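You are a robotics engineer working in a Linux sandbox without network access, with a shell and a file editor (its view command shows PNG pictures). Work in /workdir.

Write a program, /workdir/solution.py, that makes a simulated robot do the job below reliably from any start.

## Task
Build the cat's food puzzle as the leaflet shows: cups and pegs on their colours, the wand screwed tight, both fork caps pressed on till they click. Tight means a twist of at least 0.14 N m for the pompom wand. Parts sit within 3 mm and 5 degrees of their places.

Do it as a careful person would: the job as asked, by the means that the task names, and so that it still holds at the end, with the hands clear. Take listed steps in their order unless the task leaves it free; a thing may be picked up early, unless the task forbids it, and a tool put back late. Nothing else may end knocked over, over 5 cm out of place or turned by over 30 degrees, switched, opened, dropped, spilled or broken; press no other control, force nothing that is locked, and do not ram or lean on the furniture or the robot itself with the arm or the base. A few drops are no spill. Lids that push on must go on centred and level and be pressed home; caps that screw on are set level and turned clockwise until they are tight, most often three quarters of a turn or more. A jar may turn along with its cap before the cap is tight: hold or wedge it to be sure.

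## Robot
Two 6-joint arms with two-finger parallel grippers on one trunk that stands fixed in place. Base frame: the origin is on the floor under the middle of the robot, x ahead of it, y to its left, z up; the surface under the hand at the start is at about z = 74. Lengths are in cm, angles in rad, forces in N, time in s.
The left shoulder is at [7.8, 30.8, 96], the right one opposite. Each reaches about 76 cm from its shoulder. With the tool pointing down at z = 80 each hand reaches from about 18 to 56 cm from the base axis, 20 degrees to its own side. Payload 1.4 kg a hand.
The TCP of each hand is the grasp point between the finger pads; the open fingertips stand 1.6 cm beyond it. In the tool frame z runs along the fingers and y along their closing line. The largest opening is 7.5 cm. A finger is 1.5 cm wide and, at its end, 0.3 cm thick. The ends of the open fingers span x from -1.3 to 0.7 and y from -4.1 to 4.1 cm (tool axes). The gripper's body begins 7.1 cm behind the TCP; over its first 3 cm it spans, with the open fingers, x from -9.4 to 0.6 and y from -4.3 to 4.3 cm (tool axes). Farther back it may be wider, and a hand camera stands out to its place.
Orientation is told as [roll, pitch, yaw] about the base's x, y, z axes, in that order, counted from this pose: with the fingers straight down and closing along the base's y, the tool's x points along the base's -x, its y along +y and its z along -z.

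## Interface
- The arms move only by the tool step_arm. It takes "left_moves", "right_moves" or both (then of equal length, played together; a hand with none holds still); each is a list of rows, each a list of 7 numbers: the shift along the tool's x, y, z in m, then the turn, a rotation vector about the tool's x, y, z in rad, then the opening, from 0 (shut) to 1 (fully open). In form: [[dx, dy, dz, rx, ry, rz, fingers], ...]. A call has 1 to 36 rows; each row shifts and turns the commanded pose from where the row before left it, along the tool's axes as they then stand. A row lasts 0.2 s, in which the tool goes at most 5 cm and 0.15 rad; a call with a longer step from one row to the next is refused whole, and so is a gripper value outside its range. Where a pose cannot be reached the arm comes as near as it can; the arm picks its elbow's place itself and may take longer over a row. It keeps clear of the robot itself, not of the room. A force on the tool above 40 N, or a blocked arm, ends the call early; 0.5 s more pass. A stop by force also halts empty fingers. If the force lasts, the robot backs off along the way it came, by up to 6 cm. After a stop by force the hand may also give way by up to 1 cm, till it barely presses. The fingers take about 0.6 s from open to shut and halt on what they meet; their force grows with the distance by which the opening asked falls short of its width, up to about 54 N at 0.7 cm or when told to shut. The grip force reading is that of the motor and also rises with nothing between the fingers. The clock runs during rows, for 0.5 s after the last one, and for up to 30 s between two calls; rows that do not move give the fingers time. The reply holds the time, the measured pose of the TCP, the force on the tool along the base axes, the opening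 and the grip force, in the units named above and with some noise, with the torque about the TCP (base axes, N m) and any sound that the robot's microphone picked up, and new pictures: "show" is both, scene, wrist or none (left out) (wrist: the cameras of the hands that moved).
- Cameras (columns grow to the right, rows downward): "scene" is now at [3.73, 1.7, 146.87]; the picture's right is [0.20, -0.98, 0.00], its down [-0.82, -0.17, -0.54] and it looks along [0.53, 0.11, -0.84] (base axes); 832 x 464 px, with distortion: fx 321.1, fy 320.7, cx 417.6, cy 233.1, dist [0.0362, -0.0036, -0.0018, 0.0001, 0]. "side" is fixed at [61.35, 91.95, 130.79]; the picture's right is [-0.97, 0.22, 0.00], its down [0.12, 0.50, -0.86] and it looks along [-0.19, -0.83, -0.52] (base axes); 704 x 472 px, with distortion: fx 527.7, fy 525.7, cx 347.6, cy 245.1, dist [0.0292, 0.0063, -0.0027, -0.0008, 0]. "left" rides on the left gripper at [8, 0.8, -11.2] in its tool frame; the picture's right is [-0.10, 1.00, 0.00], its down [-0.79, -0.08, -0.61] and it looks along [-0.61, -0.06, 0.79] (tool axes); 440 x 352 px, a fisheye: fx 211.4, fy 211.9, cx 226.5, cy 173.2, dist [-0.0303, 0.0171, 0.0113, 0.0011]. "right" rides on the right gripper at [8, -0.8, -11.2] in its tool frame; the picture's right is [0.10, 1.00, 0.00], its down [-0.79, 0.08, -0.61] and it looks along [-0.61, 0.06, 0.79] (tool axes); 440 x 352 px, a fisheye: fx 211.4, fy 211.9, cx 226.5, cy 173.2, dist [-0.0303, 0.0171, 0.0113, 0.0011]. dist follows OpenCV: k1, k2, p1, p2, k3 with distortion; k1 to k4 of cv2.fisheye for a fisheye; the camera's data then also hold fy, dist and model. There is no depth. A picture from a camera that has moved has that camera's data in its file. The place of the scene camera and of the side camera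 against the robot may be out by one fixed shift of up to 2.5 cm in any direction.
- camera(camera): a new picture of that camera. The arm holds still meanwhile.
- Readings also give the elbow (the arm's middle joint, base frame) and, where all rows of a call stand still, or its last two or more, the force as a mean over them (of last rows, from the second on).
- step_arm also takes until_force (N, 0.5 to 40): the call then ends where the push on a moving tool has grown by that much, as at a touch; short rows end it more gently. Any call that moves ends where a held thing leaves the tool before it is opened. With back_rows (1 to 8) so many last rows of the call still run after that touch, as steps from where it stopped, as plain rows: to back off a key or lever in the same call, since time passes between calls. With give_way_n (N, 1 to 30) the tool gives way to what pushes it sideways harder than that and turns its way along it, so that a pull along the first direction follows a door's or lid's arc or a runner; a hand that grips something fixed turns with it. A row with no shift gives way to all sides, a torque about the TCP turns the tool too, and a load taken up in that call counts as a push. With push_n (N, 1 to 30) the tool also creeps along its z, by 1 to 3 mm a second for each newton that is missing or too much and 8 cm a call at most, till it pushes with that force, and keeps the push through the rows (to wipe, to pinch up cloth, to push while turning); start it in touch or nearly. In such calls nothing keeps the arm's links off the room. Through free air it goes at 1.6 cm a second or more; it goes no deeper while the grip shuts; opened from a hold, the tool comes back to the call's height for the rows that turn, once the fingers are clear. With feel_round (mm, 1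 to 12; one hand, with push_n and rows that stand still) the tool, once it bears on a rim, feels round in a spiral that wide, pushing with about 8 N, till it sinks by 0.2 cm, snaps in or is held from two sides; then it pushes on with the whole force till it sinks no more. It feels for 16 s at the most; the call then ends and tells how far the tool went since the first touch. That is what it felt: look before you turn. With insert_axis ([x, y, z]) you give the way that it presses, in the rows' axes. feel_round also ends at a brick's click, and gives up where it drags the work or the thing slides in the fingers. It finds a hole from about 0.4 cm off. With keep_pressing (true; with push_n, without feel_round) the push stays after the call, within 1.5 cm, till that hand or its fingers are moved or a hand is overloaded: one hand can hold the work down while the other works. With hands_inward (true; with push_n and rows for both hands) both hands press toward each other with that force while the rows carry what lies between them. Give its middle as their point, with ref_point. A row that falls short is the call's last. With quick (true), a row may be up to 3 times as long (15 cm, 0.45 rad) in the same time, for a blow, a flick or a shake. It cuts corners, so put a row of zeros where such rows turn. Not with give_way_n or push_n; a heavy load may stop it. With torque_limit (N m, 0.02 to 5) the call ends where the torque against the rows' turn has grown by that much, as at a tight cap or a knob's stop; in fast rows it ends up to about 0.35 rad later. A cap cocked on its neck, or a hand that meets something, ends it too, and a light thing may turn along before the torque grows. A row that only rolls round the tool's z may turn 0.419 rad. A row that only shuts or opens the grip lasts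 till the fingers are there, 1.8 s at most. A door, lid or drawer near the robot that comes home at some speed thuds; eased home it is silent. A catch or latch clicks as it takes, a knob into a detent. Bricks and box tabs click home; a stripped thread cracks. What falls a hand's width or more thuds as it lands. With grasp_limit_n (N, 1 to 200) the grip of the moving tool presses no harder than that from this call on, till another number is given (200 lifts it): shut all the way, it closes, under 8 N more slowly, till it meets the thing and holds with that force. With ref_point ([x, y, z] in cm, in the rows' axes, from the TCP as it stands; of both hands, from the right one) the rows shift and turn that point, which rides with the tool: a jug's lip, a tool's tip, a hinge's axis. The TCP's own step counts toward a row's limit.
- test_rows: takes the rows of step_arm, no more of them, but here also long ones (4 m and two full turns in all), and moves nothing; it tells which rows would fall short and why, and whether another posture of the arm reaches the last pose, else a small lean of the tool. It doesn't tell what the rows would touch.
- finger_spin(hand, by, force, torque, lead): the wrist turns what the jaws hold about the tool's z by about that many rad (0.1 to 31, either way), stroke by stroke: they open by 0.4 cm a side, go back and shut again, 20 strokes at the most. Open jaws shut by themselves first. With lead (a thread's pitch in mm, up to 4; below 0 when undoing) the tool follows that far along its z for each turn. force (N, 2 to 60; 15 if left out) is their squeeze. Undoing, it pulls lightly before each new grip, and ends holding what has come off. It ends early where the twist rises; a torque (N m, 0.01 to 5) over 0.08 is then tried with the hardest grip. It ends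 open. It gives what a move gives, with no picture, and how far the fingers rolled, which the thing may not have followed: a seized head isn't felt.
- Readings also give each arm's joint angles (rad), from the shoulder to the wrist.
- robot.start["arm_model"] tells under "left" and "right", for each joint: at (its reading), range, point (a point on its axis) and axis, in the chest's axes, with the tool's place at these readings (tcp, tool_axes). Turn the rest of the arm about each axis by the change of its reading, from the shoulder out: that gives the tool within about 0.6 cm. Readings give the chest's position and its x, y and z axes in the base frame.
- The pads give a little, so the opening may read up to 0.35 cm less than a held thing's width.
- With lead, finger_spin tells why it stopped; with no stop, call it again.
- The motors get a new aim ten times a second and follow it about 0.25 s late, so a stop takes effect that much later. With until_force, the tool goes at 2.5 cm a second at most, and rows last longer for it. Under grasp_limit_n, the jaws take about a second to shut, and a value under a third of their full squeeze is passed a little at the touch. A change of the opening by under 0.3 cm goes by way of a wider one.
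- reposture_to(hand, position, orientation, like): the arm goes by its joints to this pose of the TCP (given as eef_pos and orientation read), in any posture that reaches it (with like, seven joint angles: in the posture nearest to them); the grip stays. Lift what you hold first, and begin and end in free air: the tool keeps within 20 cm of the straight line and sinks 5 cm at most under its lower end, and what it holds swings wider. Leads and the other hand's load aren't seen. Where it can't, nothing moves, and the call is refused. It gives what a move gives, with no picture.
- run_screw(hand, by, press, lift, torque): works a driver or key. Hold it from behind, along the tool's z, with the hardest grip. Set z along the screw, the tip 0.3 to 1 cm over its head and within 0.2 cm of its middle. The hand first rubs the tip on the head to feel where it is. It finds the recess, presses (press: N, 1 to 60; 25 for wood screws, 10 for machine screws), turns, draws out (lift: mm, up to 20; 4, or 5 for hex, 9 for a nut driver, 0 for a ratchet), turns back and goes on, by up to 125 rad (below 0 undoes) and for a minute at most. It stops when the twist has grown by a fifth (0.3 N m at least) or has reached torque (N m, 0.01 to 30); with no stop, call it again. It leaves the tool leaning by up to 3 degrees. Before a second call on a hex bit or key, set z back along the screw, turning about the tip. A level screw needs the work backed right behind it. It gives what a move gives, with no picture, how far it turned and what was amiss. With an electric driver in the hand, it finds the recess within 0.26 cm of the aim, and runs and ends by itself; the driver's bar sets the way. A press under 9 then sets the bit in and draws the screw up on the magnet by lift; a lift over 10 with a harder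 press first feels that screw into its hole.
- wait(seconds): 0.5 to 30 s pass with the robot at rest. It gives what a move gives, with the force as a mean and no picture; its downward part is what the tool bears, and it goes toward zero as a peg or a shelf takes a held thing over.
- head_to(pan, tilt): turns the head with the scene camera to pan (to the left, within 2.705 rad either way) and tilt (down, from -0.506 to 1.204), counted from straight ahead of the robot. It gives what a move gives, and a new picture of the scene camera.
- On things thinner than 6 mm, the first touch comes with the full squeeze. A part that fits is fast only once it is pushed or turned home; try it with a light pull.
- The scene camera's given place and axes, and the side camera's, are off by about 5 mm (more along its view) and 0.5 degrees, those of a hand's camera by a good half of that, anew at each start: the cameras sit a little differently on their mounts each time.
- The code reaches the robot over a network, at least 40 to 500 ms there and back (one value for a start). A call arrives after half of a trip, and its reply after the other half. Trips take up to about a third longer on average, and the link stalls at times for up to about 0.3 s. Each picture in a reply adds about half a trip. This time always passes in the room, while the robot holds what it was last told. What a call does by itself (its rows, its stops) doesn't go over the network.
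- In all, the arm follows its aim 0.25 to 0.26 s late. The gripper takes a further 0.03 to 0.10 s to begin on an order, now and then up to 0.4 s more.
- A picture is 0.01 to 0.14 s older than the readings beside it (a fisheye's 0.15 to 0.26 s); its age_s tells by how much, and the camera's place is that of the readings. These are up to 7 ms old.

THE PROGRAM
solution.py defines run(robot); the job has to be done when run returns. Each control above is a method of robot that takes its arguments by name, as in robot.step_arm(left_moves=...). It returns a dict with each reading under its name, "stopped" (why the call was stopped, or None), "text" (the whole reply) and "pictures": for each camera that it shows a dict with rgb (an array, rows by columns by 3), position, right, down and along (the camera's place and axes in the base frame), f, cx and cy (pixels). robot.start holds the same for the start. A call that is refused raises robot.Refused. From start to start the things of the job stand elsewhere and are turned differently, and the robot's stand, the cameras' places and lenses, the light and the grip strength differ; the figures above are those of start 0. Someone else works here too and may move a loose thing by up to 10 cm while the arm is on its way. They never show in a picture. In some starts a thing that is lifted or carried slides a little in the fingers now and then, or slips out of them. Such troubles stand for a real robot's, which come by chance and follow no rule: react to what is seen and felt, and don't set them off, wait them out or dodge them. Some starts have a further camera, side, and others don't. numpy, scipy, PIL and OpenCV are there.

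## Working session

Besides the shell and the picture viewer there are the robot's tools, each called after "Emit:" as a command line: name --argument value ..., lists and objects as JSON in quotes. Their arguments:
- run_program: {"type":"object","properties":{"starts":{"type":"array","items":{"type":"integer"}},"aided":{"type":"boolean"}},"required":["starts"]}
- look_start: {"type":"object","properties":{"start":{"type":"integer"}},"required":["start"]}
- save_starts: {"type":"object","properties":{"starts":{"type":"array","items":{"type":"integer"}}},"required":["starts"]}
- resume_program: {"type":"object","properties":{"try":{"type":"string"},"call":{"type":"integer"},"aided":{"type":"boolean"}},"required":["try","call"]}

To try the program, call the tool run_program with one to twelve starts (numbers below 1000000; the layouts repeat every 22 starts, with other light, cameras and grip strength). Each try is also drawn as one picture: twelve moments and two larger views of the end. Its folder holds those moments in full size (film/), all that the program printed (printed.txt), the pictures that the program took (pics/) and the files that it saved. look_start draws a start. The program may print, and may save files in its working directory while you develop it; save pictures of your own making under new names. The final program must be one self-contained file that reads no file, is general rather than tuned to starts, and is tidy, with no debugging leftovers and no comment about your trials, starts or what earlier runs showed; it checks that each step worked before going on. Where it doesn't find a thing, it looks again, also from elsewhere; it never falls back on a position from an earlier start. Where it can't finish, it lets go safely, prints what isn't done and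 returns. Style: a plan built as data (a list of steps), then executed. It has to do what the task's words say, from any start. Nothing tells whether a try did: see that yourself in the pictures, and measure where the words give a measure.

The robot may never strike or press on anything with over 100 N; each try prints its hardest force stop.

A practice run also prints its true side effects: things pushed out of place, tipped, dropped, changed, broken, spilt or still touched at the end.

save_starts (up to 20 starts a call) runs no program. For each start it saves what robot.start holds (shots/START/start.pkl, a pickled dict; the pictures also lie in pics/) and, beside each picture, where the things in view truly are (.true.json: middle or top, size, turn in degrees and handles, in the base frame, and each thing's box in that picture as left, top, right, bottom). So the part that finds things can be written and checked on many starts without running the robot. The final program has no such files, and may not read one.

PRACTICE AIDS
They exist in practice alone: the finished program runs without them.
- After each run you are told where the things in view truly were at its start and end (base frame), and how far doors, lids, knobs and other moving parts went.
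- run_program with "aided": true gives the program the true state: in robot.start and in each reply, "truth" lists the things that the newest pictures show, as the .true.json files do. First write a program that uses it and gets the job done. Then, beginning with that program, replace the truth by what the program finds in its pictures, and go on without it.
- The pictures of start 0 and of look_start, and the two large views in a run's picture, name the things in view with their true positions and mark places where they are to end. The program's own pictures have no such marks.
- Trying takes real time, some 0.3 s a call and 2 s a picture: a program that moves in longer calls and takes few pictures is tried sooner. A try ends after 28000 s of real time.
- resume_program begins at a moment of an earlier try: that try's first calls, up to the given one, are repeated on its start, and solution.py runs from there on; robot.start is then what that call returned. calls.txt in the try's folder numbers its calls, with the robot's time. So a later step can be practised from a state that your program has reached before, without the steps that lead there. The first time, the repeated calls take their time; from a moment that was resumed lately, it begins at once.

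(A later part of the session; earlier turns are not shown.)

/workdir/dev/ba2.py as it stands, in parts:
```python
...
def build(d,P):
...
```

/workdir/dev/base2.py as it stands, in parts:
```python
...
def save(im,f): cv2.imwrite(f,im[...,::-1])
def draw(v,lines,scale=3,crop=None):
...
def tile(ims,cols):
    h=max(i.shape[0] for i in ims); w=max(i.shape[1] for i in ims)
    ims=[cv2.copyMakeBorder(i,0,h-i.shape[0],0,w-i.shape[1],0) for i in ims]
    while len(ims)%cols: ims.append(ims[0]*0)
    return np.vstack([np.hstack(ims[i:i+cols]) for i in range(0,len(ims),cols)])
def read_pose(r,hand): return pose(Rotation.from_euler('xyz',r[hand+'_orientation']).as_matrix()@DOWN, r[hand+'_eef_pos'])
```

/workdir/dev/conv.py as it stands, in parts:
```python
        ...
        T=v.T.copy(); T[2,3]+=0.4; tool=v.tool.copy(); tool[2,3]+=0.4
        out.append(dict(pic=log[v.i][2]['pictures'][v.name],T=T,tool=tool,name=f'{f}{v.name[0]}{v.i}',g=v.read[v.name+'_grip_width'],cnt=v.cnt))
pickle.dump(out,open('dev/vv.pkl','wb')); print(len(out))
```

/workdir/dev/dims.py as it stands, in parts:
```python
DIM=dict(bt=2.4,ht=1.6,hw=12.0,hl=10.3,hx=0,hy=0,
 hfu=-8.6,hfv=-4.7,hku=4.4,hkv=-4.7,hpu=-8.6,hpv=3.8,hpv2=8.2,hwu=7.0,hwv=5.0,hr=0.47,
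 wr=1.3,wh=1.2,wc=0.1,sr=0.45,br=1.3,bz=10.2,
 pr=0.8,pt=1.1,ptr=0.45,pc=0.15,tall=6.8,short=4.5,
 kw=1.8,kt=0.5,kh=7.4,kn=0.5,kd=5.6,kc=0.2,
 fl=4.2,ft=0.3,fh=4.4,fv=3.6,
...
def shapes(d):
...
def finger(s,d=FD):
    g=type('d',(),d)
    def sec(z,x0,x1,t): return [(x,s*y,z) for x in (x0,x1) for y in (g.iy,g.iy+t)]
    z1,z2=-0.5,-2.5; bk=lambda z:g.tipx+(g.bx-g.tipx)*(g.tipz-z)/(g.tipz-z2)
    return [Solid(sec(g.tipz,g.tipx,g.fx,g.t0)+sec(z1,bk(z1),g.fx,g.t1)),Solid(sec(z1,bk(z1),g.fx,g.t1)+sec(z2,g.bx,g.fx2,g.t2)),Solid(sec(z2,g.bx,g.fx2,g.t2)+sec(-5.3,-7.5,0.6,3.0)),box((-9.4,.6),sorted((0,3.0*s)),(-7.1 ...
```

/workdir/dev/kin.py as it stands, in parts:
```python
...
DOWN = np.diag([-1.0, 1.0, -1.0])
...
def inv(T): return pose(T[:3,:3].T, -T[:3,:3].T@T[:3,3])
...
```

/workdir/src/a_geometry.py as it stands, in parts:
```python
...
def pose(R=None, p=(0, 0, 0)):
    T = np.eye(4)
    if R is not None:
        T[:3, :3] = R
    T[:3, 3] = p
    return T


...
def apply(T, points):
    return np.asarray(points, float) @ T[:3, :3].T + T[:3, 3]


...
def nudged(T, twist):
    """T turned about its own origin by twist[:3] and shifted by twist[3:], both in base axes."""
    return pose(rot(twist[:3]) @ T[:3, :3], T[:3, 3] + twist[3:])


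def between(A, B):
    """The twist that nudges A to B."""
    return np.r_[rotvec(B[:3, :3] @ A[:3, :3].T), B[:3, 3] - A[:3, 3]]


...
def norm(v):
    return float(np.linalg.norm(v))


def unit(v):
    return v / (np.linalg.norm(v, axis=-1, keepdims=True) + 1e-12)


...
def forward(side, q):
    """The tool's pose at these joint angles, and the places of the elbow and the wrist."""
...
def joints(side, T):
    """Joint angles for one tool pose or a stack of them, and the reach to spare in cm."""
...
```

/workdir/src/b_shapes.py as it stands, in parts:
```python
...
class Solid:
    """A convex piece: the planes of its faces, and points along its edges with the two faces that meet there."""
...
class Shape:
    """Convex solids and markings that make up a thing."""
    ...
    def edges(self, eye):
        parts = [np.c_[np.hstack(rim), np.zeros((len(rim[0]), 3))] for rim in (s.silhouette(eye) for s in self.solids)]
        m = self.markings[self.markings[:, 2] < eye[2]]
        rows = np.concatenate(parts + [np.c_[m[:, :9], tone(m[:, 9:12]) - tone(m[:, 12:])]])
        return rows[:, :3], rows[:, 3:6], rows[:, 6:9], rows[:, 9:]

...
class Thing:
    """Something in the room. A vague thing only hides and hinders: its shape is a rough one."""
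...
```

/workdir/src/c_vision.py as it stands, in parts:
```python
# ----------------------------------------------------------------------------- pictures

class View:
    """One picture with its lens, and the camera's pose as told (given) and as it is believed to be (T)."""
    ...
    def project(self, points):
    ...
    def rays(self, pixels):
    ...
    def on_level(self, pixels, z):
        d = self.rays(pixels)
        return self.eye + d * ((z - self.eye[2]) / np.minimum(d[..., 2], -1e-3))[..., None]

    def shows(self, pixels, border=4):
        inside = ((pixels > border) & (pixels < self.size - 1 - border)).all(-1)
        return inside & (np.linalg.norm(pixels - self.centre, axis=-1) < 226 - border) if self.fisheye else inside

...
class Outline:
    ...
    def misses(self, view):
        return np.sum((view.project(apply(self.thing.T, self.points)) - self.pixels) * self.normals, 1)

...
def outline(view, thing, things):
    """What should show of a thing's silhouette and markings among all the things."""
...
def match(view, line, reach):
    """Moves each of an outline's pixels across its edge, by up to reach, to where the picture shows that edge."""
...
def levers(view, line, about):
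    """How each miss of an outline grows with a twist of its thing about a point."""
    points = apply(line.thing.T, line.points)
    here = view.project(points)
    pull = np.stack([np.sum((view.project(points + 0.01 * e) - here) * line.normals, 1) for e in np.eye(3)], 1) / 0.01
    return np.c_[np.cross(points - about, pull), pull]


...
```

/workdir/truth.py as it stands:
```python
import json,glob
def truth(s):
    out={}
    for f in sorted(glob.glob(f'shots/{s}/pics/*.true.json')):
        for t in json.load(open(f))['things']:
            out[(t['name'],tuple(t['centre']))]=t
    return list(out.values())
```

View /workdir/start0/pics/000_scene.png

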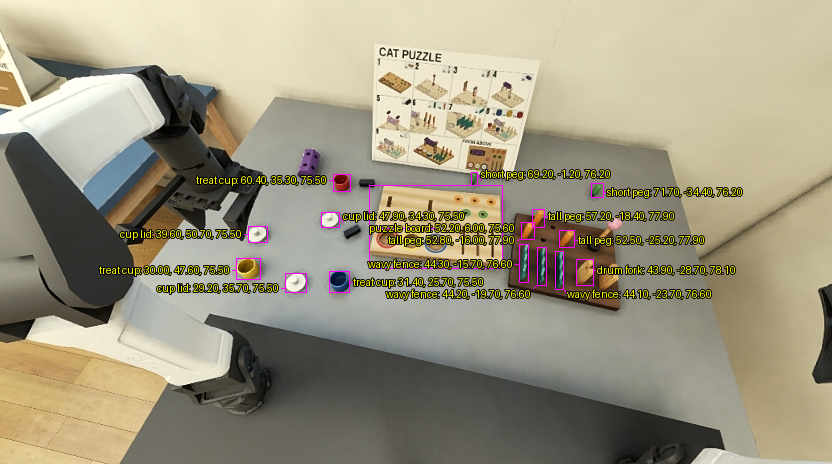

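```bash
cd /workdir; cat > /tmp/l.py <<'E'
import sys; sys.path.insert(0,'.')
from truth import truth
import numpy as np
print(truth(0)[0])
for s in range(22):
    T=truth(s); d={}
    for t in T: d.setdefault(t['name'],[]).append(t)
    b=d['puzzle board'][0]
    f=lambda k:' '.join('(%.0f,%.0f%s)'%(t['centre'][0],t['centre'][1],'L' if k=='short peg' and t['centre'][2]<75.5 else '') for t in d.get(k,[]))
    fe=d['wavy fence']
    print(s,'B(%.0f,%.0f) %.0f'%(b['centre'][0],b['centre'][1],b.get('turn',b.get('yaw',0))),'| F',f('wavy fence')[:9],'%.0f'%fe[0].get('turn',fe[0].get('yaw',0)),'| S',f('short peg'),'| C',f('treat cup'),'| L',f('cup lid'))
E
python3 /tmp/l.py
```

```text
{'name': 'puzzle board', 'centre': [52.2, 6.0, 75.6], 'size': [32.0, 21.0, 3.3], 'yaw': -84.0, 'tilt': 0, 'foot_top_z': [74.0, 77.3], 'box': [227, 210, 376, 324]}
0 B(52,6) -84 | F (44,-16)  -92 | S (69,-1) (72,-34) | C (60,35) (30,48) (31,26) | L (29,36) (48,34) (40,51)
1 B(55,1) -88 | F (52,-21)  -108 | S (36,-32) (31,-12) | C (48,56) (53,36) (29,22) | L (33,9) (56,28) (36,48)
2 B(54,17) -90 | F (36,-10)  -66 | S (38,16) (70,14) | C (35,30) (52,58) (34,42) | L (43,56) (48,40) (73,56)
3 B(54,8) -84 | F (38,-20)  -83 | S (72,-21) (50,-12L) | C (52,39) (73,48) (34,20) | L (44,29) (55,49) (44,46)
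4 B(44,1) 2 | F (38,-27)  -66 | S (71,-42) (60,-26L) | C (28,21) (24,30) (30,39) | L (55,20) (36,19) (54,30)
5 B(54,19) -88 | F (38,-5) ( -91 | S (57,-1) (66,-1) | C (41,41) (49,40) (34,12) | L (68,58) (39,64) (54,49)
6 B(45,23) 179 | F (44,-11)  -74 | S (45,0) (38,10) | C (66,35) (46,40) (38,67) | L (70,50) (29,44) (60,55)
7 B(60,2) -94 | F (46,-24)  -83 | S (41,-13) (74,-42) | C (57,42) (35,39) (63,50) | L (51,26) (46,50) (49,43)
8 B(47,-6) 179 | F (48,-26)  -88 | S (37,-20) (67,-47) | C (59,31) (39,15) (31,13) | L (51,38) (28,25) (45,47)
9 B(47,6) 170 | F (44,-13)  -99 | S (33,-28L) (60,-43) | C (22,22) (22,36) (43,31) | L (54,25) (51,40) (74,36)
10 B(54,11) -84 | F (48,-15)  -82 | S (36,10) (30,-4) | C (35,24) (41,60) (37,52) | L (27,20) (49,60) (42,38)
11 B(58,3) -93 | F (51,-21)  -86 | S (64,-16L) (38,-21) | C (54,28) (38,31) (37,-0) | L (37,9) (51,36) (37,51)
12 B(57,12) -95 | F (48,-10)  -90 | S (70,-24) (37,-37) | C (37,7) (49,50) (37,35) | L (59,46) (38,60) (63,33)
13 B(40,0) 132 | F (49,-30)  -87 | S (62,-24) (36,-25) | C (47,25) (28,41) (30,24) | L (40,25) (61,40) (41,34)
14 B(42,13) 9 | F (47,-8) ( -86 | S (39,-32) (64,11) | C (58,58) (31,32) (24,31) | L (40,36) (48,38) (68,57)
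15 B(46,-1) -175 | F (52,-23)  -90 | S (37,-33) (43,-16) | C (27,17) (35,23) (51,42) | L (47,21) (62,20) (72,23)
16 B(52,7) 5 | F (43,-12)  -109 | S (68,-12) (44,-40L) | C (46,31) (34,26) (48,64) | L (45,40) (47,56) (36,43)
17 B(43,11) -175 | F (36,-14)  -93 | S (79,-11) (42,-7) | C (35,27) (42,51) (42,27) | L (61,29) (54,37) (52,48)
18 B(54,6) 89 | F (48,-16)  -90 | S (39,-4) (69,-2) | C (44,34) (38,61) (30,25) | L (65,46) (35,15) (62,58)
19 B(43,-4) 2 | F (52,-22)  -106 | S (68,-7) (67,-12) | C (46,20) (35,13) (65,7) | L (30,44) (44,45) (61,32)
20 B(56,17) -88 | F (48,-6) ( -90 | S (35,-27) (31,2) | C (32,43) (63,56) (37,7) | L (46,45) (32,28) (52,54)
21 B(57,1) -87 | F (48,-20)  -90 | S (36,-39) (67,-27) | C (35,11) (56,33) (47,22) | L (30,32) (45,30) (61,49)
```

```bash
cd /workdir; cat dev/ba2.py; cat > /tmp/c.py <<'E'
__name__='x'; exec(open('dev/ba2.py').read())
d,P,Ts=pickle.load(open('dev/ba3.pkl','rb')); [setattr(v,'T',T) for v,T in zip(V,Ts)]
print({k:round(v,2) for k,v in d.items()}); print({k:np.round(v,2).tolist() for k,v in P.items()})
T=build(d,P); print([(i,t.kind) for i,t in enumerate(T)])
ims=[]
for k,t in enumerate(T):
    if not t.kind.startswith(('cup','lid')): continue
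    c=apply(t.T,t.shape.middle)
    vs=sorted([v for v in V if v.shows(v.project(c),35) and not v.project(c)[1]<120],key=lambda v:norm(c-v.eye))[:2]
    for v in vs:
        r=t.shape.radius*1.15/norm(c-v.eye)*211
        ims.append(cv2.resize(draw(v,[],max(2,int(200/r)),(v.project(c),r)),(300,300)))
save(tile(ims,4),'v/a.png')
E
python3 /tmp/c.py
```

```text
exec(open('dev/base2.py').read())
V=[]
for d in pickle.load(open('dev/vv.pkl','rb')):
    v=View(d['pic']); v.T=d['T']; v.name=d['name']; v.C=inv(d['tool'])@d['T']; v.g=d['g']; V.append(v)
FS={s:Shape(finger(s)) for s in (-1,1)}; BODY=Shape([box((-9.4,.6),4.6,(-9.5,-7.1)),box((-7.3,-1.5),2.9,(-20,-9))])
def grip(v):
    T=v.T@inv(v.C); return [Thing('f',FS[s],'robot',T@at(0,s*v.g/2,0),True) for s in (-1,1)]+[Thing('b',BODY,'robot',T,True)]
P0=dict(holder=[48.9,-24.6,-92*DEG],cup0=[60.4,35.3,0],cup1=[30,47.6,0],cup2=[31.4,25.7,0],lid0=[29.2,35.7,0],lid1=[47.9,34.3,0],lid2=[39.6,50.7,0],short0=[69.2,-1.2,0],short1=[71.7,-34.4,0],cap0=[61.8,28.8,10*DEG],cap1=[45.8,26.9,50*DEG],drum=[66.0,46.0,10*DEG])
def build(d,P):
    S=shapes(d); g=type('d',(),d); H=at(*P['holder'][:2],TABLE,P['holder'][2])
    T=[Thing('board',S['board'],'wood',at(52.2,6,TABLE,-84*DEG)),Thing('holder',S['holder'],'dark',H)]
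    T+=[Thing('fence',S['fence'],'teal',H@at(g.hfu+4*i,g.hfv,0.4)) for i in range(3)]
    T+=[Thing('fork',S['fork'],'fork',H@at(g.hku+5*i,g.hkv,0.4)) for i in range(2)]
    T+=[Thing('tall',S['tall'],'orange',H@at(g.hpu+u,v,0.5)) for u,v in ((0,g.hpv),(9.2,g.hpv),(2.3,g.hpv2))]
    T+=[Thing('wand',S['wand'],'fork',H@at(g.hwu,g.hwv,g.ht))]
    for k,c in zip(list(P)[1:],('red','yellow','blue','white','white','white','green','green','black','black','purple')):
        T.append(Thing(k,S[k.rstrip('012')],c,at(*P[k][:2],TABLE+(g.dr*.866 if k=='drum' else 0),P[k][2])))
    return T
if __name__=='__main__':
    T=build(DIM,P0); N={v.name:v for v in V}
    ims=[]
    for n in ('v5r8','v3r14','v3l35','v5l47'):
        v=N[n]; t0=time.time(); L=[match(v,outline(v,t,T+grip(v)),3) for t in T]; print(time.time()-t0); ims.append(draw(v,L,2))
    save(tile(ims,2),'v/a.png')
{'bt': 2.44, 'ht': 1.6, 'hw': 12.05, 'hl': 10.53, 'hx': 0, 'hy': 0, 'hfu': -9.54, 'hfv': -5.0, 'hku': 3.46, 'hkv': -4.99, 'hpu': -9.54, 'hpv': 3.48, 'hpv2': 7.98, 'hwu': 6.96, 'hwv': 4.47, 'hr': 0.52, 'wr': 1.39, 'wh': 1.41, 'wc': 0.46, 'sr': 0.44, 'br': 1.38, 'bz': 10.17, 'pr': 0.78, 'pt': 1.23, 'ptr': 0.45, 'pc': 0.43, 'tall': 6.8, 'short': 4.5, 'kw': 1.79, 'kt': 0.48, 'kh': 7.4, 'kn': 0.45, 'kd': 5.54, 'kc': 0.43, 'fl': 4.16, 'ft': 0.3, 'fh': 4.4, 'fv': 3.69, 'cr': 1.93, 'ch': 3.0, 'cc': 0.05, 'ci': 1.85, 'lp': 1.75, 'lz0': 0.75, 'lz1': 1.0, 'lr': 2.25, 'ls': 0.95, 'lk': 0.63, 'lkz': 2.4, 'lh': 3.0, 'al': 2.07, 'aw': 0.79, 'ah': 1.43, 'dr': 2.43, 'dl': 4.18, 'xr': 0.41, 'xl': 5.89}
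{'holder': [49.18, -25.43, -1.6], 'cup0': [59.95, 35.35, 0.0], 'cup1': [29.8, 47.48, 0.0], 'cup2': [31.23, 25.69, 0.0], 'lid0': [28.92, 35.56, 0.0], 'lid1': [47.6, 34.3, 0.0], 'lid2': [39.22, 50.58, 0.0], 'short0': [69.17, -1.09, 0.0], 'short1': [71.65, -34.34, 0.0], 'cap0': [62.1, 28.55, 0.19], 'cap1': [45.33, 27.41, 0.83], 'drum': [63.95, 46.57, 0.19]}
[(0, 'board'), (1, 'holder'), (2, 'fence'), (3, 'fence'), (4, 'fence'), (5, 'fork'), (6, 'fork'), (7, 'tall'), (8, 'tall'), (9, 'tall'), (10, 'wand'), (11, 'cup0'), (12, 'cup1'), (13, 'cup2'), (14, 'lid0'), (15, 'lid1'), (16, 'lid2'), (17, 'short0'), (18, 'short1'), (19, 'cap0'), (20, 'cap1'), (21, 'drum')]
```

View /workdir/v/a.png

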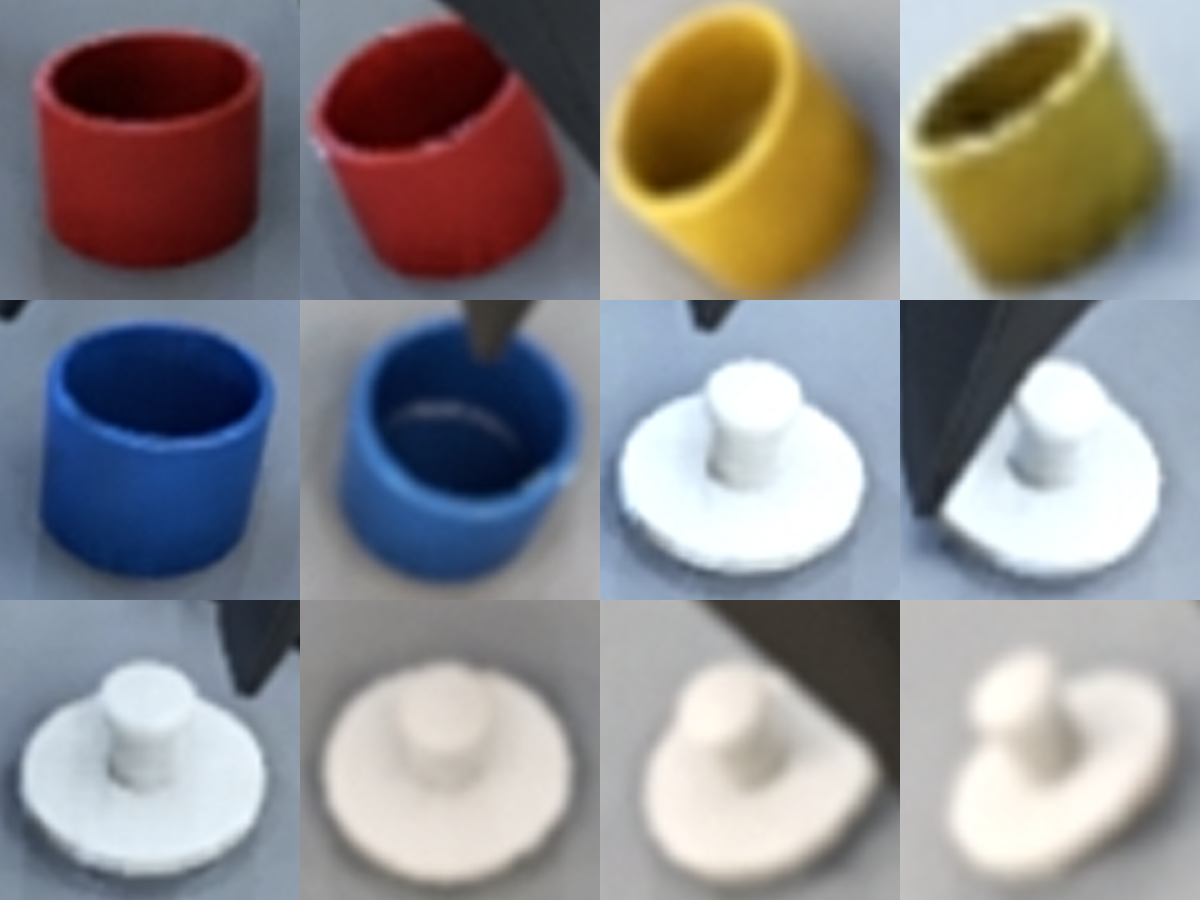

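```bash
cd /workdir; cat > /tmp/c.py <<'E'
exec(open('dev/base2.py').read())
ims=[]
for s in (0,1,2,4,5,7,9,13,17,18,19,21):
    r=pickle.load(open(f'shots/{s}/start.pkl','rb')); v=View(r['pictures']['scene'])
    c=v.project([70,5,80.]).astype(int); im=cv2.copyMakeBorder(v.rgb,200,200,200,200,0)[c[1]+200-130:c[1]+200+130,c[0]+200-200:c[0]+200+200].copy()
    cv2.putText(im,str(s)+' '+','.join(r['pictures']),(3,12),0,0.4,(255,0,0)); ims.append(im)
save(tile(ims,4),'v/a.png')
E
python3 /tmp/c.py
```

```text
(no output)
```

View /workdir/v/a.png

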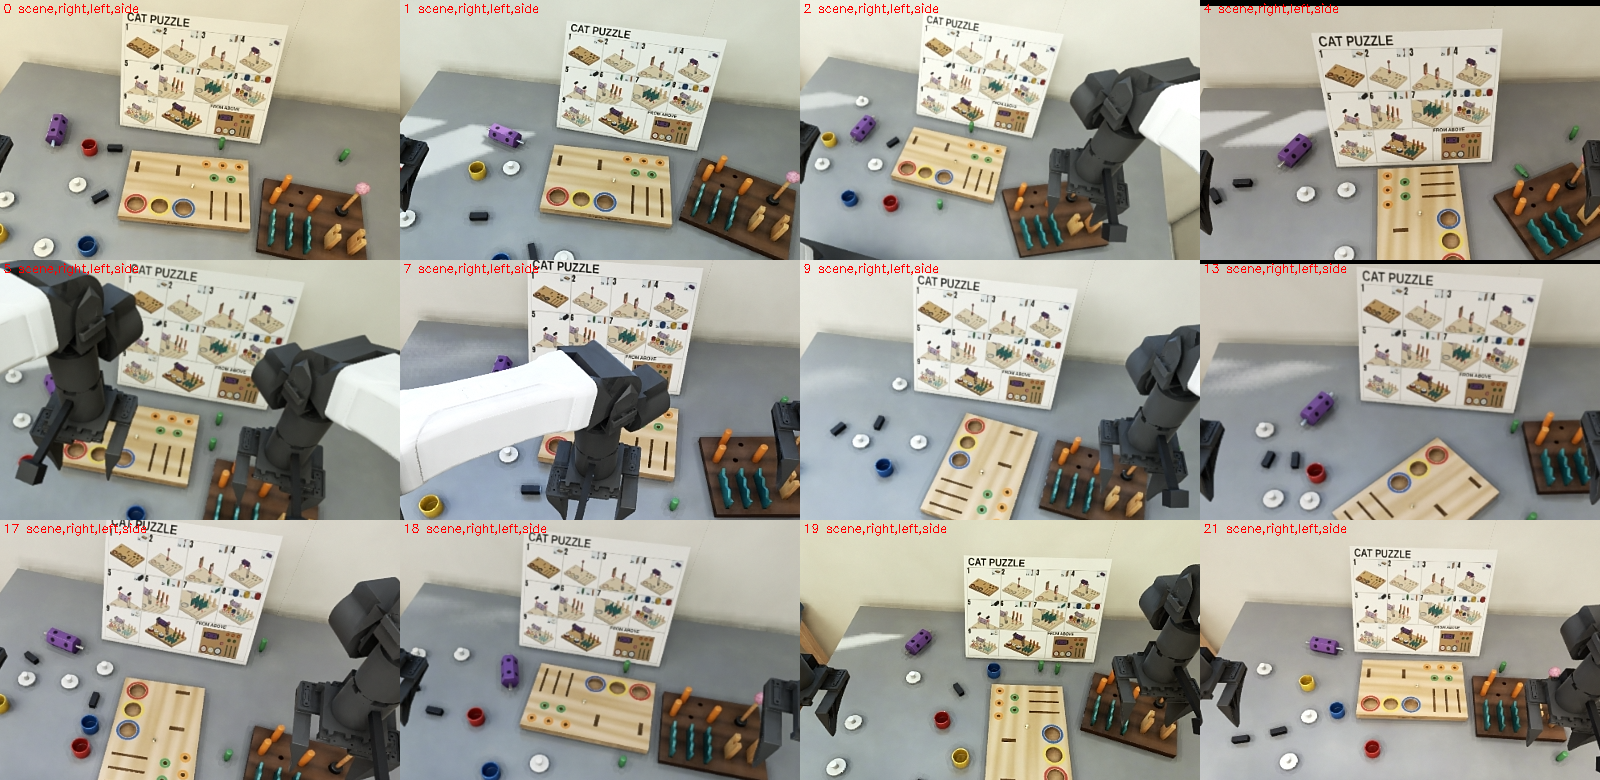

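View /workdir/shots/0/pics/000_side.png

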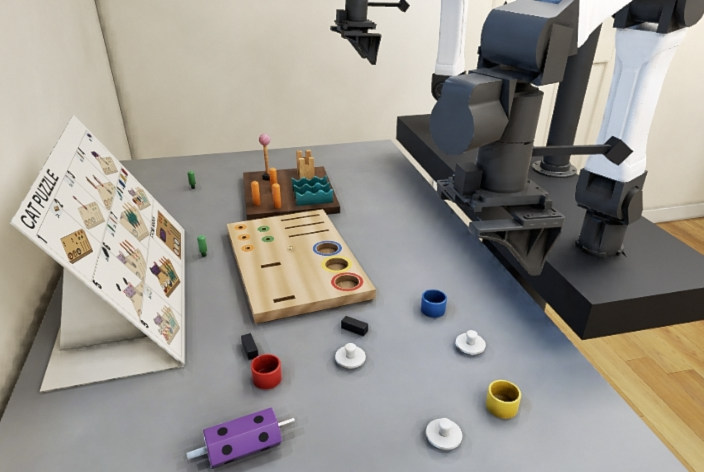

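```bash
cd /workdir; cat > /tmp/c.py <<'E'
exec(open('dev/base2.py').read())
r=pickle.load(open(f'shots/0/start.pkl','rb')); a=View(r['pictures']['scene']); b=View(r['pictures']['side'])
S=shapes(DIM)
B=Thing('board',S['board'],'wood',at(52.2,6,TABLE,-84*DEG))
for v in (a,b):
    T0=B.T.copy(); F=np.diag([.01,.01,.01,2,2,2.]); print(fit([v],B,[B],F,(14,9,6,4,3,2,2))); v.T=T0@inv(B.T)@v.T; B.T=T0; print(between(v.given,v.T))
def tri(p,q):
    A=np.zeros((3,3)); y=np.zeros(3)
    for v,x in ((a,p),(b,q)):
        d=v.rays(np.array([x],float))[0]; M=np.eye(3)-np.outer(d,d); A+=M; y+=M@v.eye
    return np.linalg.solve(A,y)
P=np.array([tri(*x) for x in (((375,44),(10,222)),((541,60),(74,115)),((372,160),(185,365)),((522,177),(186,232)))]); print(P, norm(P[0]-P[1]),norm(P[2]-P[3]),norm(P[0]-P[2]))
print(b.on_level(np.array([[41,391.],[185,366]]),74.2))
ims=[]
for s in (0,3,7):
    r=pickle.load(open(f'shots/{s}/start.pkl','rb'))
    for h in ('left','right'):
        v=View(r['pictures'][h]); T=read_pose(r,h); 
        if s==0: print(h,inv(T)@v.T)
        G=[Thing('f',Shape(finger(k)),'robot',T@at(0,k*3.75,0)) for k in(-1,1)]
        ims.append(draw(v,[match(v,outline(v,t,G),3) for t in G],2)[200:,40:840])
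save(tile(ims,2),'v/a.png')
E
python3 /tmp/c.py
```

```text
(0.8834355828220859, 432)
[-0.005 -0.004  0.014  0.703 -0.306 -2.393]
(0.7357798165137615, 401)
[-0.001 -0.     0.002 -0.203 -0.117 -0.935]
[[ 87.007  30.374 100.162]
 [ 88.302 -11.614 100.212]
 [ 71.801  29.877  73.977]
 [ 73.996 -14.719  73.154]] 42.0085879369683 44.657680737446604 30.283946524902724
[[90.812 30.872 74.2  ]
 [71.723 30.371 74.2  ]]
left [[ -0.095  -0.788  -0.608   7.896]
 [  0.996  -0.074  -0.059   0.694]
 [  0.001  -0.611   0.792 -11.15 ]
 [  0.      0.      0.      1.   ]]
right [[  0.099  -0.788  -0.608   7.968]
 [  0.995   0.08    0.059  -0.735]
 [  0.002  -0.611   0.792 -11.113]
 [  0.      0.      0.      1.   ]]
```

View /workdir/v/a.png

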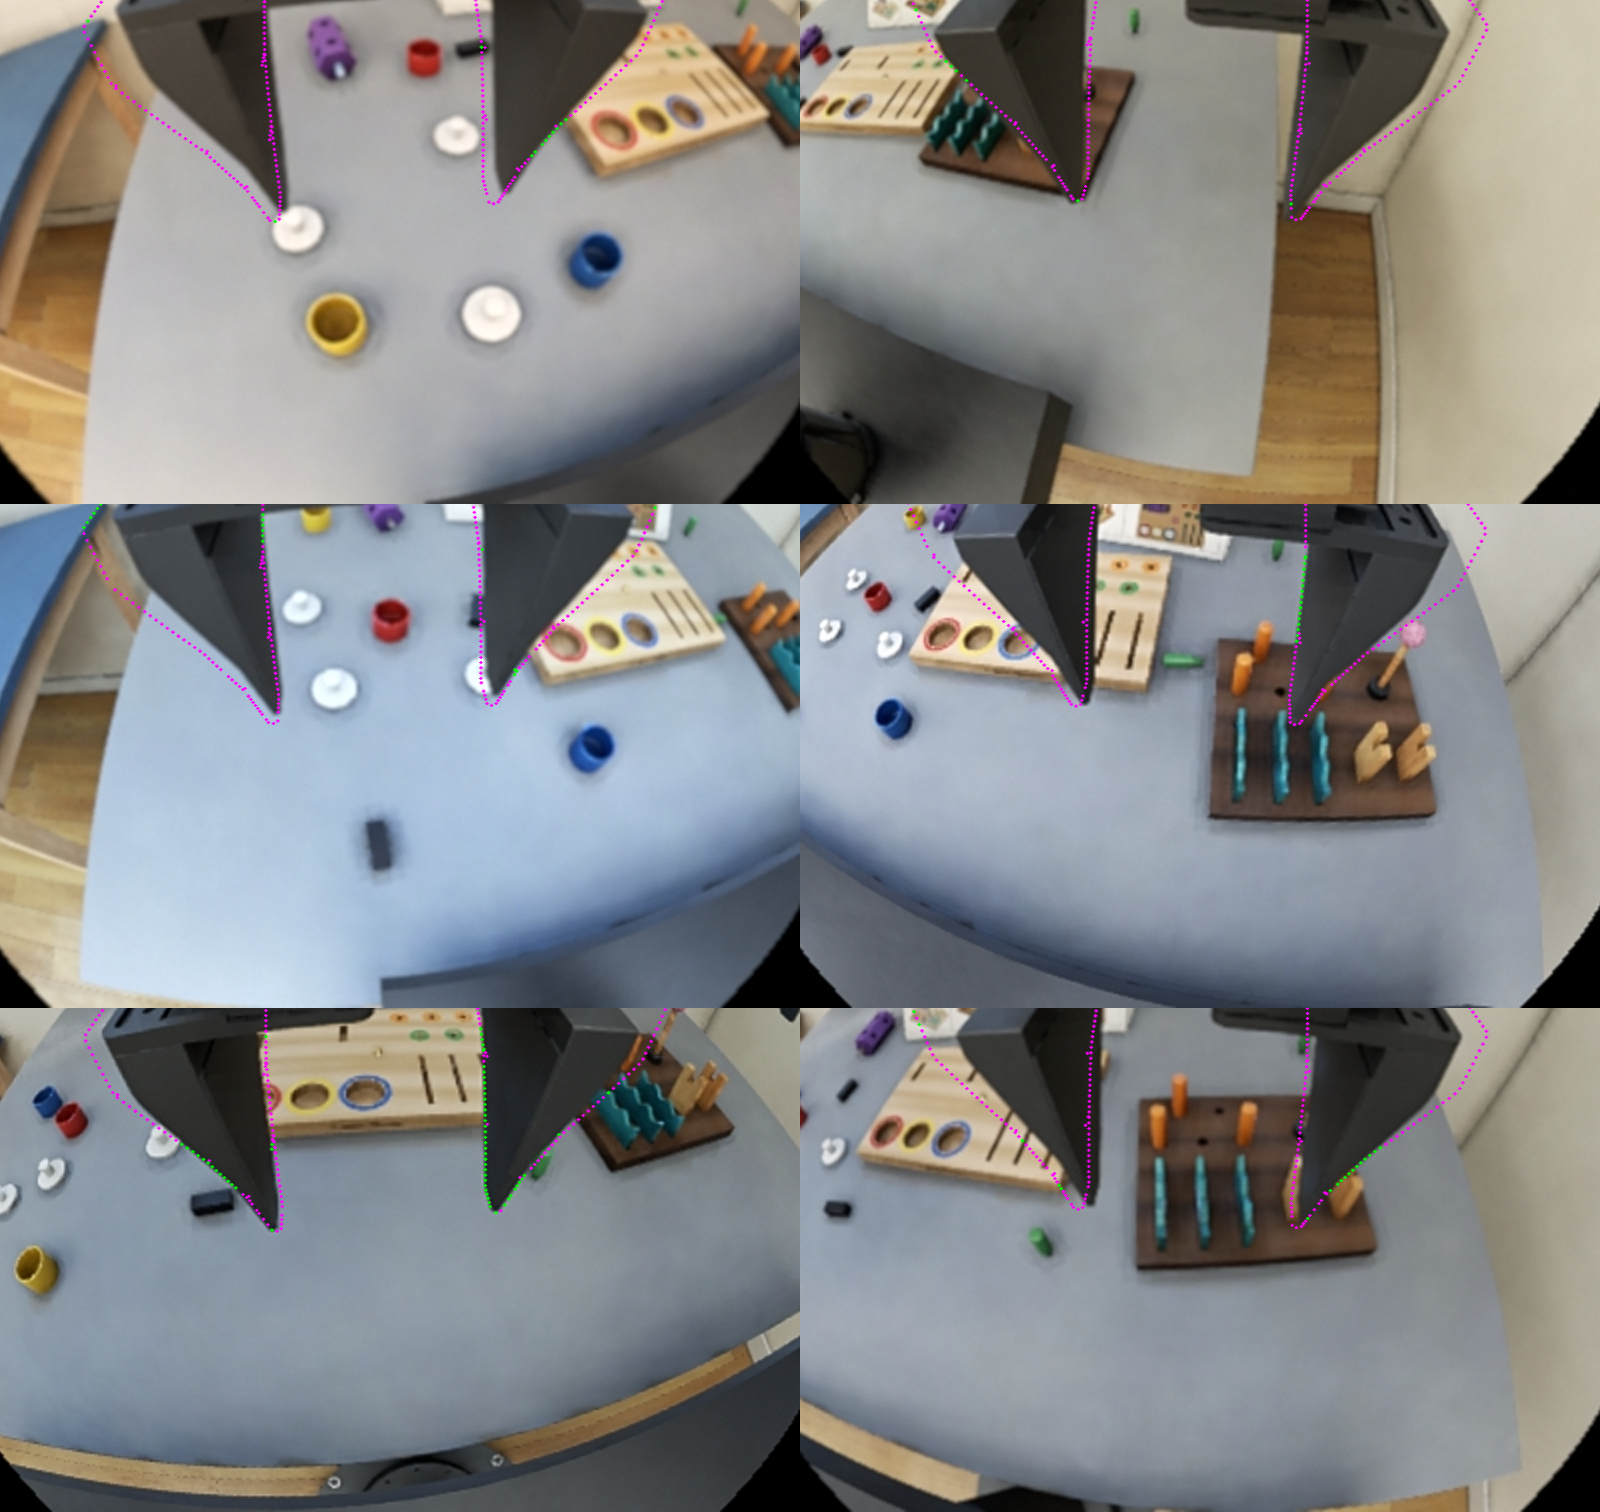

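```bash
cd /workdir; cat > dev/ff.py <<'E'
exec(open('dev/base2.py').read())
from scipy.spatial import cKDTree
V=[];Cs=[]
for s in range(26):
    r=pickle.load(open(f'shots/{s}/start.pkl','rb'))
    for h in ('left','right'):
        v=View(r['pictures'][h]); T=read_pose(r,h); C=inv(T)@v.T; Cs.append(C); v.h=h; v.s=s
        v.tool=pose(DOWN,(30,0,120)); v.T=v.tool@C; v.T0=v.T.copy(); v.g=r[h+'_grip_width']; V.append(v)
Cs=np.array(Cs)
for k in (0,1):
    M=Cs[k::2].mean(0); print(M[:3]); print(np.std([between(Cs[k],c) for c in Cs[k::2]],0))
Z=[1.6,0.8,-0.5,-2.5,-4.4]
p=np.array([.25,.35,.55,1.2,2.2, -.5,-1.0,-1.9,-3.6,-5.8, 1.6, 0.0])
def fing(p,s):
    z=[p[10]]+Z[1:]
    sec=[[(x,s*y,z[i]) for x in (p[5+i],0.6) for y in (p[11],p[11]+p[i])] for i in range(5)]
    return Shape([Solid(a+b) for a,b in zip(sec,sec[1:])])
BODY=Shape([box((-9.4,.6),7.5,(-9.5,-4.3))])
def sil(v,t):
    l,tan,out,m=t.shape.edges(apply(inv(t.T),v.eye)); X=apply(t.T,l); R=t.T[:3,:3]; p=v.project(X)
    n=unit((v.project(X+.02*tan@R.T)-p)[:,::-1]*[1,-1]); n*=np.sign(np.sum(n*(v.project(X+.02*out@R.T)-p),1))[:,None]
    return p,n
def things(v,F): return [Thing('f',F[s],'robot',v.tool@at(0,s*v.g/2,0)) for s in (-1,1)]+[Thing('b',BODY,'robot',v.tool,True)]
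for reach in (10,8,6,4,3,2.5,2,2):
    F={s:fing(p,s) for s in (-1,1)}; FP=[{s:fing(p+0.02*e,s) for s in (-1,1)} for e in np.eye(len(p))]
    n=len(p)+6*len(V); H=np.zeros((n,n)); g=np.zeros(n); st=[]
    for iv,v in enumerate(V):
        T=things(v,F); o=len(p)+6*iv
        for k,t in enumerate(T[:2]):
            l=match(v,outline(v,t,T),reach); J=np.zeros((len(l.points),n)); p0=v.project(apply(t.T,l.points))
            for ik in range(len(p)):
                q,nn=sil(v,things(v,FP[ik])[k]); _,j=cKDTree(np.c_[q,nn*6]).query(np.c_[p0,l.normals*6]); J[:,ik]=np.clip(np.sum((q[j]-p0)*unit(nn[j]+l.normals),1)/0.02,-40,40)
            J[:,o:o+6]=-levers(v,l,v.eye); sc=max(0.4,reach/4); r=l.misses(v); w=l.found/(1+(r/sc)**2)**1.5/sc**2/2
            H+=J.T@(J*w[:,None]); g+=J.T@(w*r); st.append(r[l.found])
        W=1/np.r_[[0.004]*3,[0.17]*3]**2; H[o:o+6,o:o+6]+=np.diag(W); g[o:o+6]+=W*between(v.T0,v.T)
    H[:len(p),:len(p)]+=np.eye(len(p))*20; H[11,11]+=1e9
    x=-np.linalg.solve(H,g); p+=x[:len(p)]
    for iv,v in enumerate(V): v.T=nudged(v.T,x[len(p)+6*iv:][:6])
    print(reach,1.48*np.median(abs(np.concatenate(st))),p)
D=np.array([between(v.T0,v.T) for v in V]); print(D.mean(0),D.std(0)); print(D[:8])
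F={s:fing(p,s) for s in (-1,1)}; ims=[]
for v in V[:2]+V[14:16]:
    T=things(v,F); ims.append(draw(v,[match(v,outline(v,t,T),2) for t in T[:2]],2)[160:460,40:840])
save(tile(ims,2),'v/a.png')
E
time python3 dev/ff.py
```

```text
[[ -0.098  -0.787  -0.609   7.971]
 [  0.995  -0.077  -0.06    0.799]
 [ -0.     -0.612   0.791 -11.13 ]]
[0.001 0.001 0.001 0.102 0.089 0.016]
[[  0.098  -0.787  -0.609   8.003]
 [  0.995   0.077   0.06   -0.78 ]
 [ -0.     -0.612   0.791 -11.105]]
[0.001 0.001 0.001 0.048 0.034 0.023]
10 3.9871437161807197 [ 0.242  0.414  0.575  1.235  2.136 -0.485 -1.091 -2.095 -3.597 -5.8    1.5   -0.   ]
8 1.3903674603151153 [ 0.218  0.43   0.561  1.227  2.096 -0.476 -1.089 -2.127 -3.568 -5.8    1.424 -0.   ]
6 0.7668629536728759 [ 0.222  0.426  0.556  1.223  2.081 -0.464 -1.062 -2.103 -3.531 -5.8    1.392 -0.   ]
4 0.5935024514746197 [ 0.232  0.423  0.554  1.223  2.079 -0.44  -1.033 -2.074 -3.464 -5.8    1.38  -0.   ]
3 0.4940712434001838 [ 0.24   0.42   0.556  1.226  2.081 -0.42  -1.016 -2.059 -3.352 -5.8    1.376 -0.   ]
2.5 0.42476334184072934 [ 0.245  0.418  0.558  1.228  2.082 -0.414 -1.008 -2.055 -3.246 -5.8    1.376 -0.   ]
2 0.3742016854849655 [ 0.248  0.415  0.559  1.231  2.083 -0.412 -1.005 -2.057 -3.167 -5.8    1.379 -0.   ]
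2 0.3402506804431215 [ 0.249  0.412  0.56   1.231  2.083 -0.415 -1.003 -2.06  -3.128 -5.8    1.38  -0.   ]
[ 0.001 -0.     0.    -0.003  0.04   0.104] [0.002 0.001 0.002 0.249 0.168 0.246]
[[ 0.006  0.001 -0.001 -0.079  0.308 -0.277]
 [-0.    -0.002 -0.002 -0.055 -0.213  0.418]
 [ 0.002 -0.001  0.002 -0.111  0.337  0.226]
 [-0.002 -0.002  0.001  0.136 -0.063  0.312]
 [-0.002 -0.002  0.004  0.419  0.145 -0.246]
 [ 0.    -0.001  0.001  0.097  0.046  0.112]
 [ 0.002  0.001 -0.    -0.186  0.137 -0.121]
 [ 0.005 -0.    -0.001 -0.255  0.154  0.337]]
real	0m30.538s
user	0m57.207s
sys	0m0.419s
```

View /workdir/v/a.png

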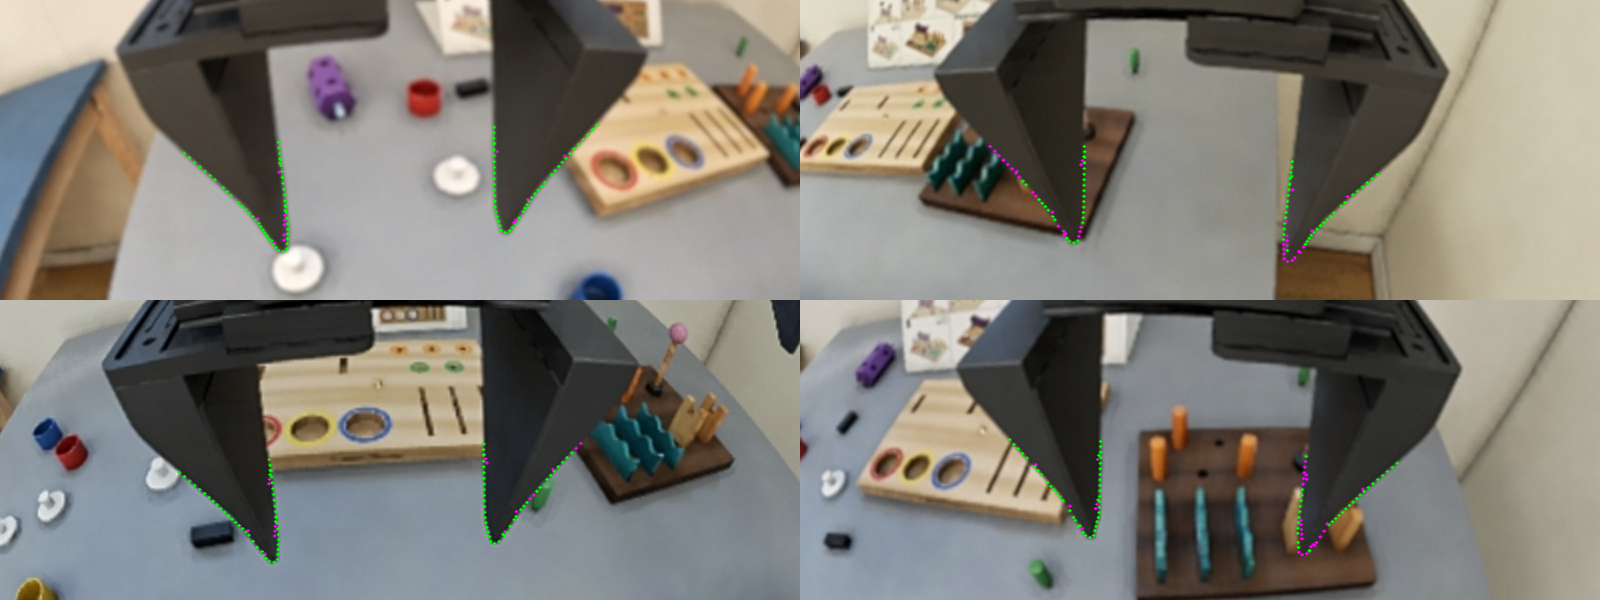

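```bash
cd /workdir; cat > /tmp/c.py <<'E'
exec(open('dev/base2.py').read())
for run in ('003_start0','004_start10','005_start22'):
  L=pickle.load(open(f'runs/{run}/log.pkl','rb')); last=None; D={'left':[],'right':[]}
  for name,kw,r,note in L:
    if 'left_eef_pos' in r: last=r
    for c,p in (r.get('pictures') or {}).items():
        if c in D:
            v=View(p); T=read_pose(last,c); q=np.delete(last[c+'_joint angles'],2); F=forward(c,q)[0]
            C=inv(T)@v.T; C2=inv(F)@v.T
            D[c].append(np.r_[C[:3,3],C2[:3,3],between(T,F)*[57,57,57,1,1,1],(joints(c,T)[0]-q)*57,name=='camera'])
  for c in D:
    A=np.array(D[c]); print(run,c,len(A)); print(' mean',A.mean(0)); print(' std ',A.std(0))
print(A[:6]); print(L[5][2]['text']); print(L[0][2]['pictures']['left']['position'],L[0][2]['pictures']['left']['right'])
E
python3 /tmp/c.py
```

```text
003_start0 left 13
 mean [  7.918   0.7   -11.116   7.925   0.69  -11.119  -0.003  -0.043  -0.023   0.011   0.002   0.006   0.011   0.007  -0.008   0.042   0.01    0.033   0.923]
 std  [0.026 0.028 0.028 0.026 0.025 0.032 0.044 0.07  0.07  0.022 0.032 0.03  0.042 0.043 0.065 0.061 0.058 0.059 0.266]
003_start0 right 12
 mean [  7.987  -0.782 -11.095   7.987  -0.773 -11.088  -0.023   0.035  -0.018  -0.006  -0.013  -0.002   0.01   -0.008   0.013  -0.038  -0.017  -0.003   0.917]
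 std  [0.031 0.02  0.015 0.04  0.038 0.024 0.053 0.068 0.052 0.031 0.034 0.031 0.05  0.053 0.096 0.088 0.055 0.045 0.276]
004_start10 left 35
 mean [  7.989   0.876 -11.13    7.983   0.882 -11.133   0.01    0.011  -0.011  -0.007  -0.004  -0.008  -0.012  -0.001  -0.013   0.005  -0.008  -0.002   0.971]
 std  [0.073 0.043 0.031 0.076 0.048 0.03  0.045 0.061 0.063 0.029 0.022 0.027 0.037 0.064 0.082 0.073 0.044 0.052 0.167]
004_start10 right 35
 mean [  8.024  -0.747 -11.108   8.021  -0.752 -11.109  -0.009  -0.018   0.011  -0.004   0.004   0.002  -0.017   0.009  -0.014   0.004  -0.024  -0.001   0.971]
 std  [0.028 0.022 0.02  0.027 0.026 0.027 0.056 0.059 0.079 0.025 0.033 0.035 0.035 0.076 0.145 0.105 0.052 0.065 0.167]
005_start22 left 25
 mean [  7.919   0.818 -11.112   7.918   0.818 -11.124  -0.002   0.003  -0.012  -0.004   0.     -0.007   0.008  -0.009   0.001  -0.002   0.004   0.021   0.   ]
 std  [0.044 0.107 0.026 0.04  0.118 0.039 0.059 0.074 0.063 0.03  0.023 0.026 0.038 0.064 0.09  0.09  0.059 0.039 0.   ]
005_start22 right 30
 mean [  7.977  -0.791 -11.099   7.977  -0.787 -11.085   0.01   -0.038  -0.013   0.01   -0.014   0.014   0.025   0.027  -0.005   0.016  -0.      0.013   0.3  ]
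 std  [0.025 0.032 0.016 0.034 0.034 0.025 0.031 0.071 0.062 0.019 0.019 0.027 0.03  0.062 0.062 0.065 0.045 0.061 0.458]
[[  7.954  -0.761 -11.096   7.963  -0.758 -11.107   0.027   0.005   0.      0.008   0.003  -0.011   0.013  -0.016  -0.008   0.024   0.027   0.013   0.   ]
 [  7.953  -0.754 -11.131   7.968  -0.738 -11.126   0.033   0.025   0.001   0.01   -0.009   0.002   0.029  -0.041   0.071  -0.047   0.038   0.029   0.   ]
 [  7.954  -0.784 -11.086   7.927  -0.782 -11.135   0.055   0.11    0.089  -0.036   0.017  -0.069  -0.001  -0.076  -0.052   0.031   0.098   0.066   0.   ]
 [  7.939  -0.764 -11.095   7.927  -0.76  -11.097   0.014   0.008  -0.044  -0.001  -0.014  -0.004   0.027  -0.005  -0.003   0.004   0.01   -0.02    0.   ]
 [  7.974  -0.826 -11.108   7.995  -0.817 -11.12   -0.012   0.065  -0.032   0.011   0.015  -0.013  -0.024  -0.095   0.114  -0.076  -0.014  -0.056   0.   ]
 [  7.98   -0.818 -11.07    7.948  -0.827 -11.043  -0.002  -0.092  -0.057   0.017  -0.031   0.025   0.041   0.054  -0.031   0.067  -0.012  -0.016   0.   ]]
time_s: 9.8
left_eef_pos: [21.93, 50.05, 98.96]
left_orientation: [0.002, -0.002, 0.785]
left_force: [0.0, -0.2, 1.1]
left_mean force: [-0.07, 0.06, -0.01]
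left_wrist_torque: [0.01, 0.0, 0.01]
left_grip_width: 7.5
left_finger_force: 0.1
left_joint angles: [-0.883, 0.105, 0.0, 1.677, 1.36, 1.573, -0.098]
left_elbow: [8.73, 33.66, 122.11]
right_eef_pos: [45.02, -19.84, 90.21]
right_orientation: [0.009, -0.003, 0.007]
right_force: [-1.3, -0.3, -0.7]
right_mean force: [-1.04, -0.07, -0.32]
right_wrist_torque: [0.02, 0.03, 0.0]
right_grip_width: 7.51
right_finger_force: 0.1
right_joint angles: [0.227, 0.716, 0.0, 1.161, 1.26, 1.562, 0.22]
right_elbow: [24.72, -25.67, 115.63]
right joints allow a turn about the tool's z of: [1.745, -2.269]
chest position: [-0.01, -0.01, 96.0]
chest axes: [[1.0, 0.0, 0.0], [0.0, 1.0, 0.0], [0.0, 0.0, 1.0]]
head pan, tilt: [0.204, 1.004]
[ 20.74  42.73 107.32] [0.093 0.996 0.009]
```

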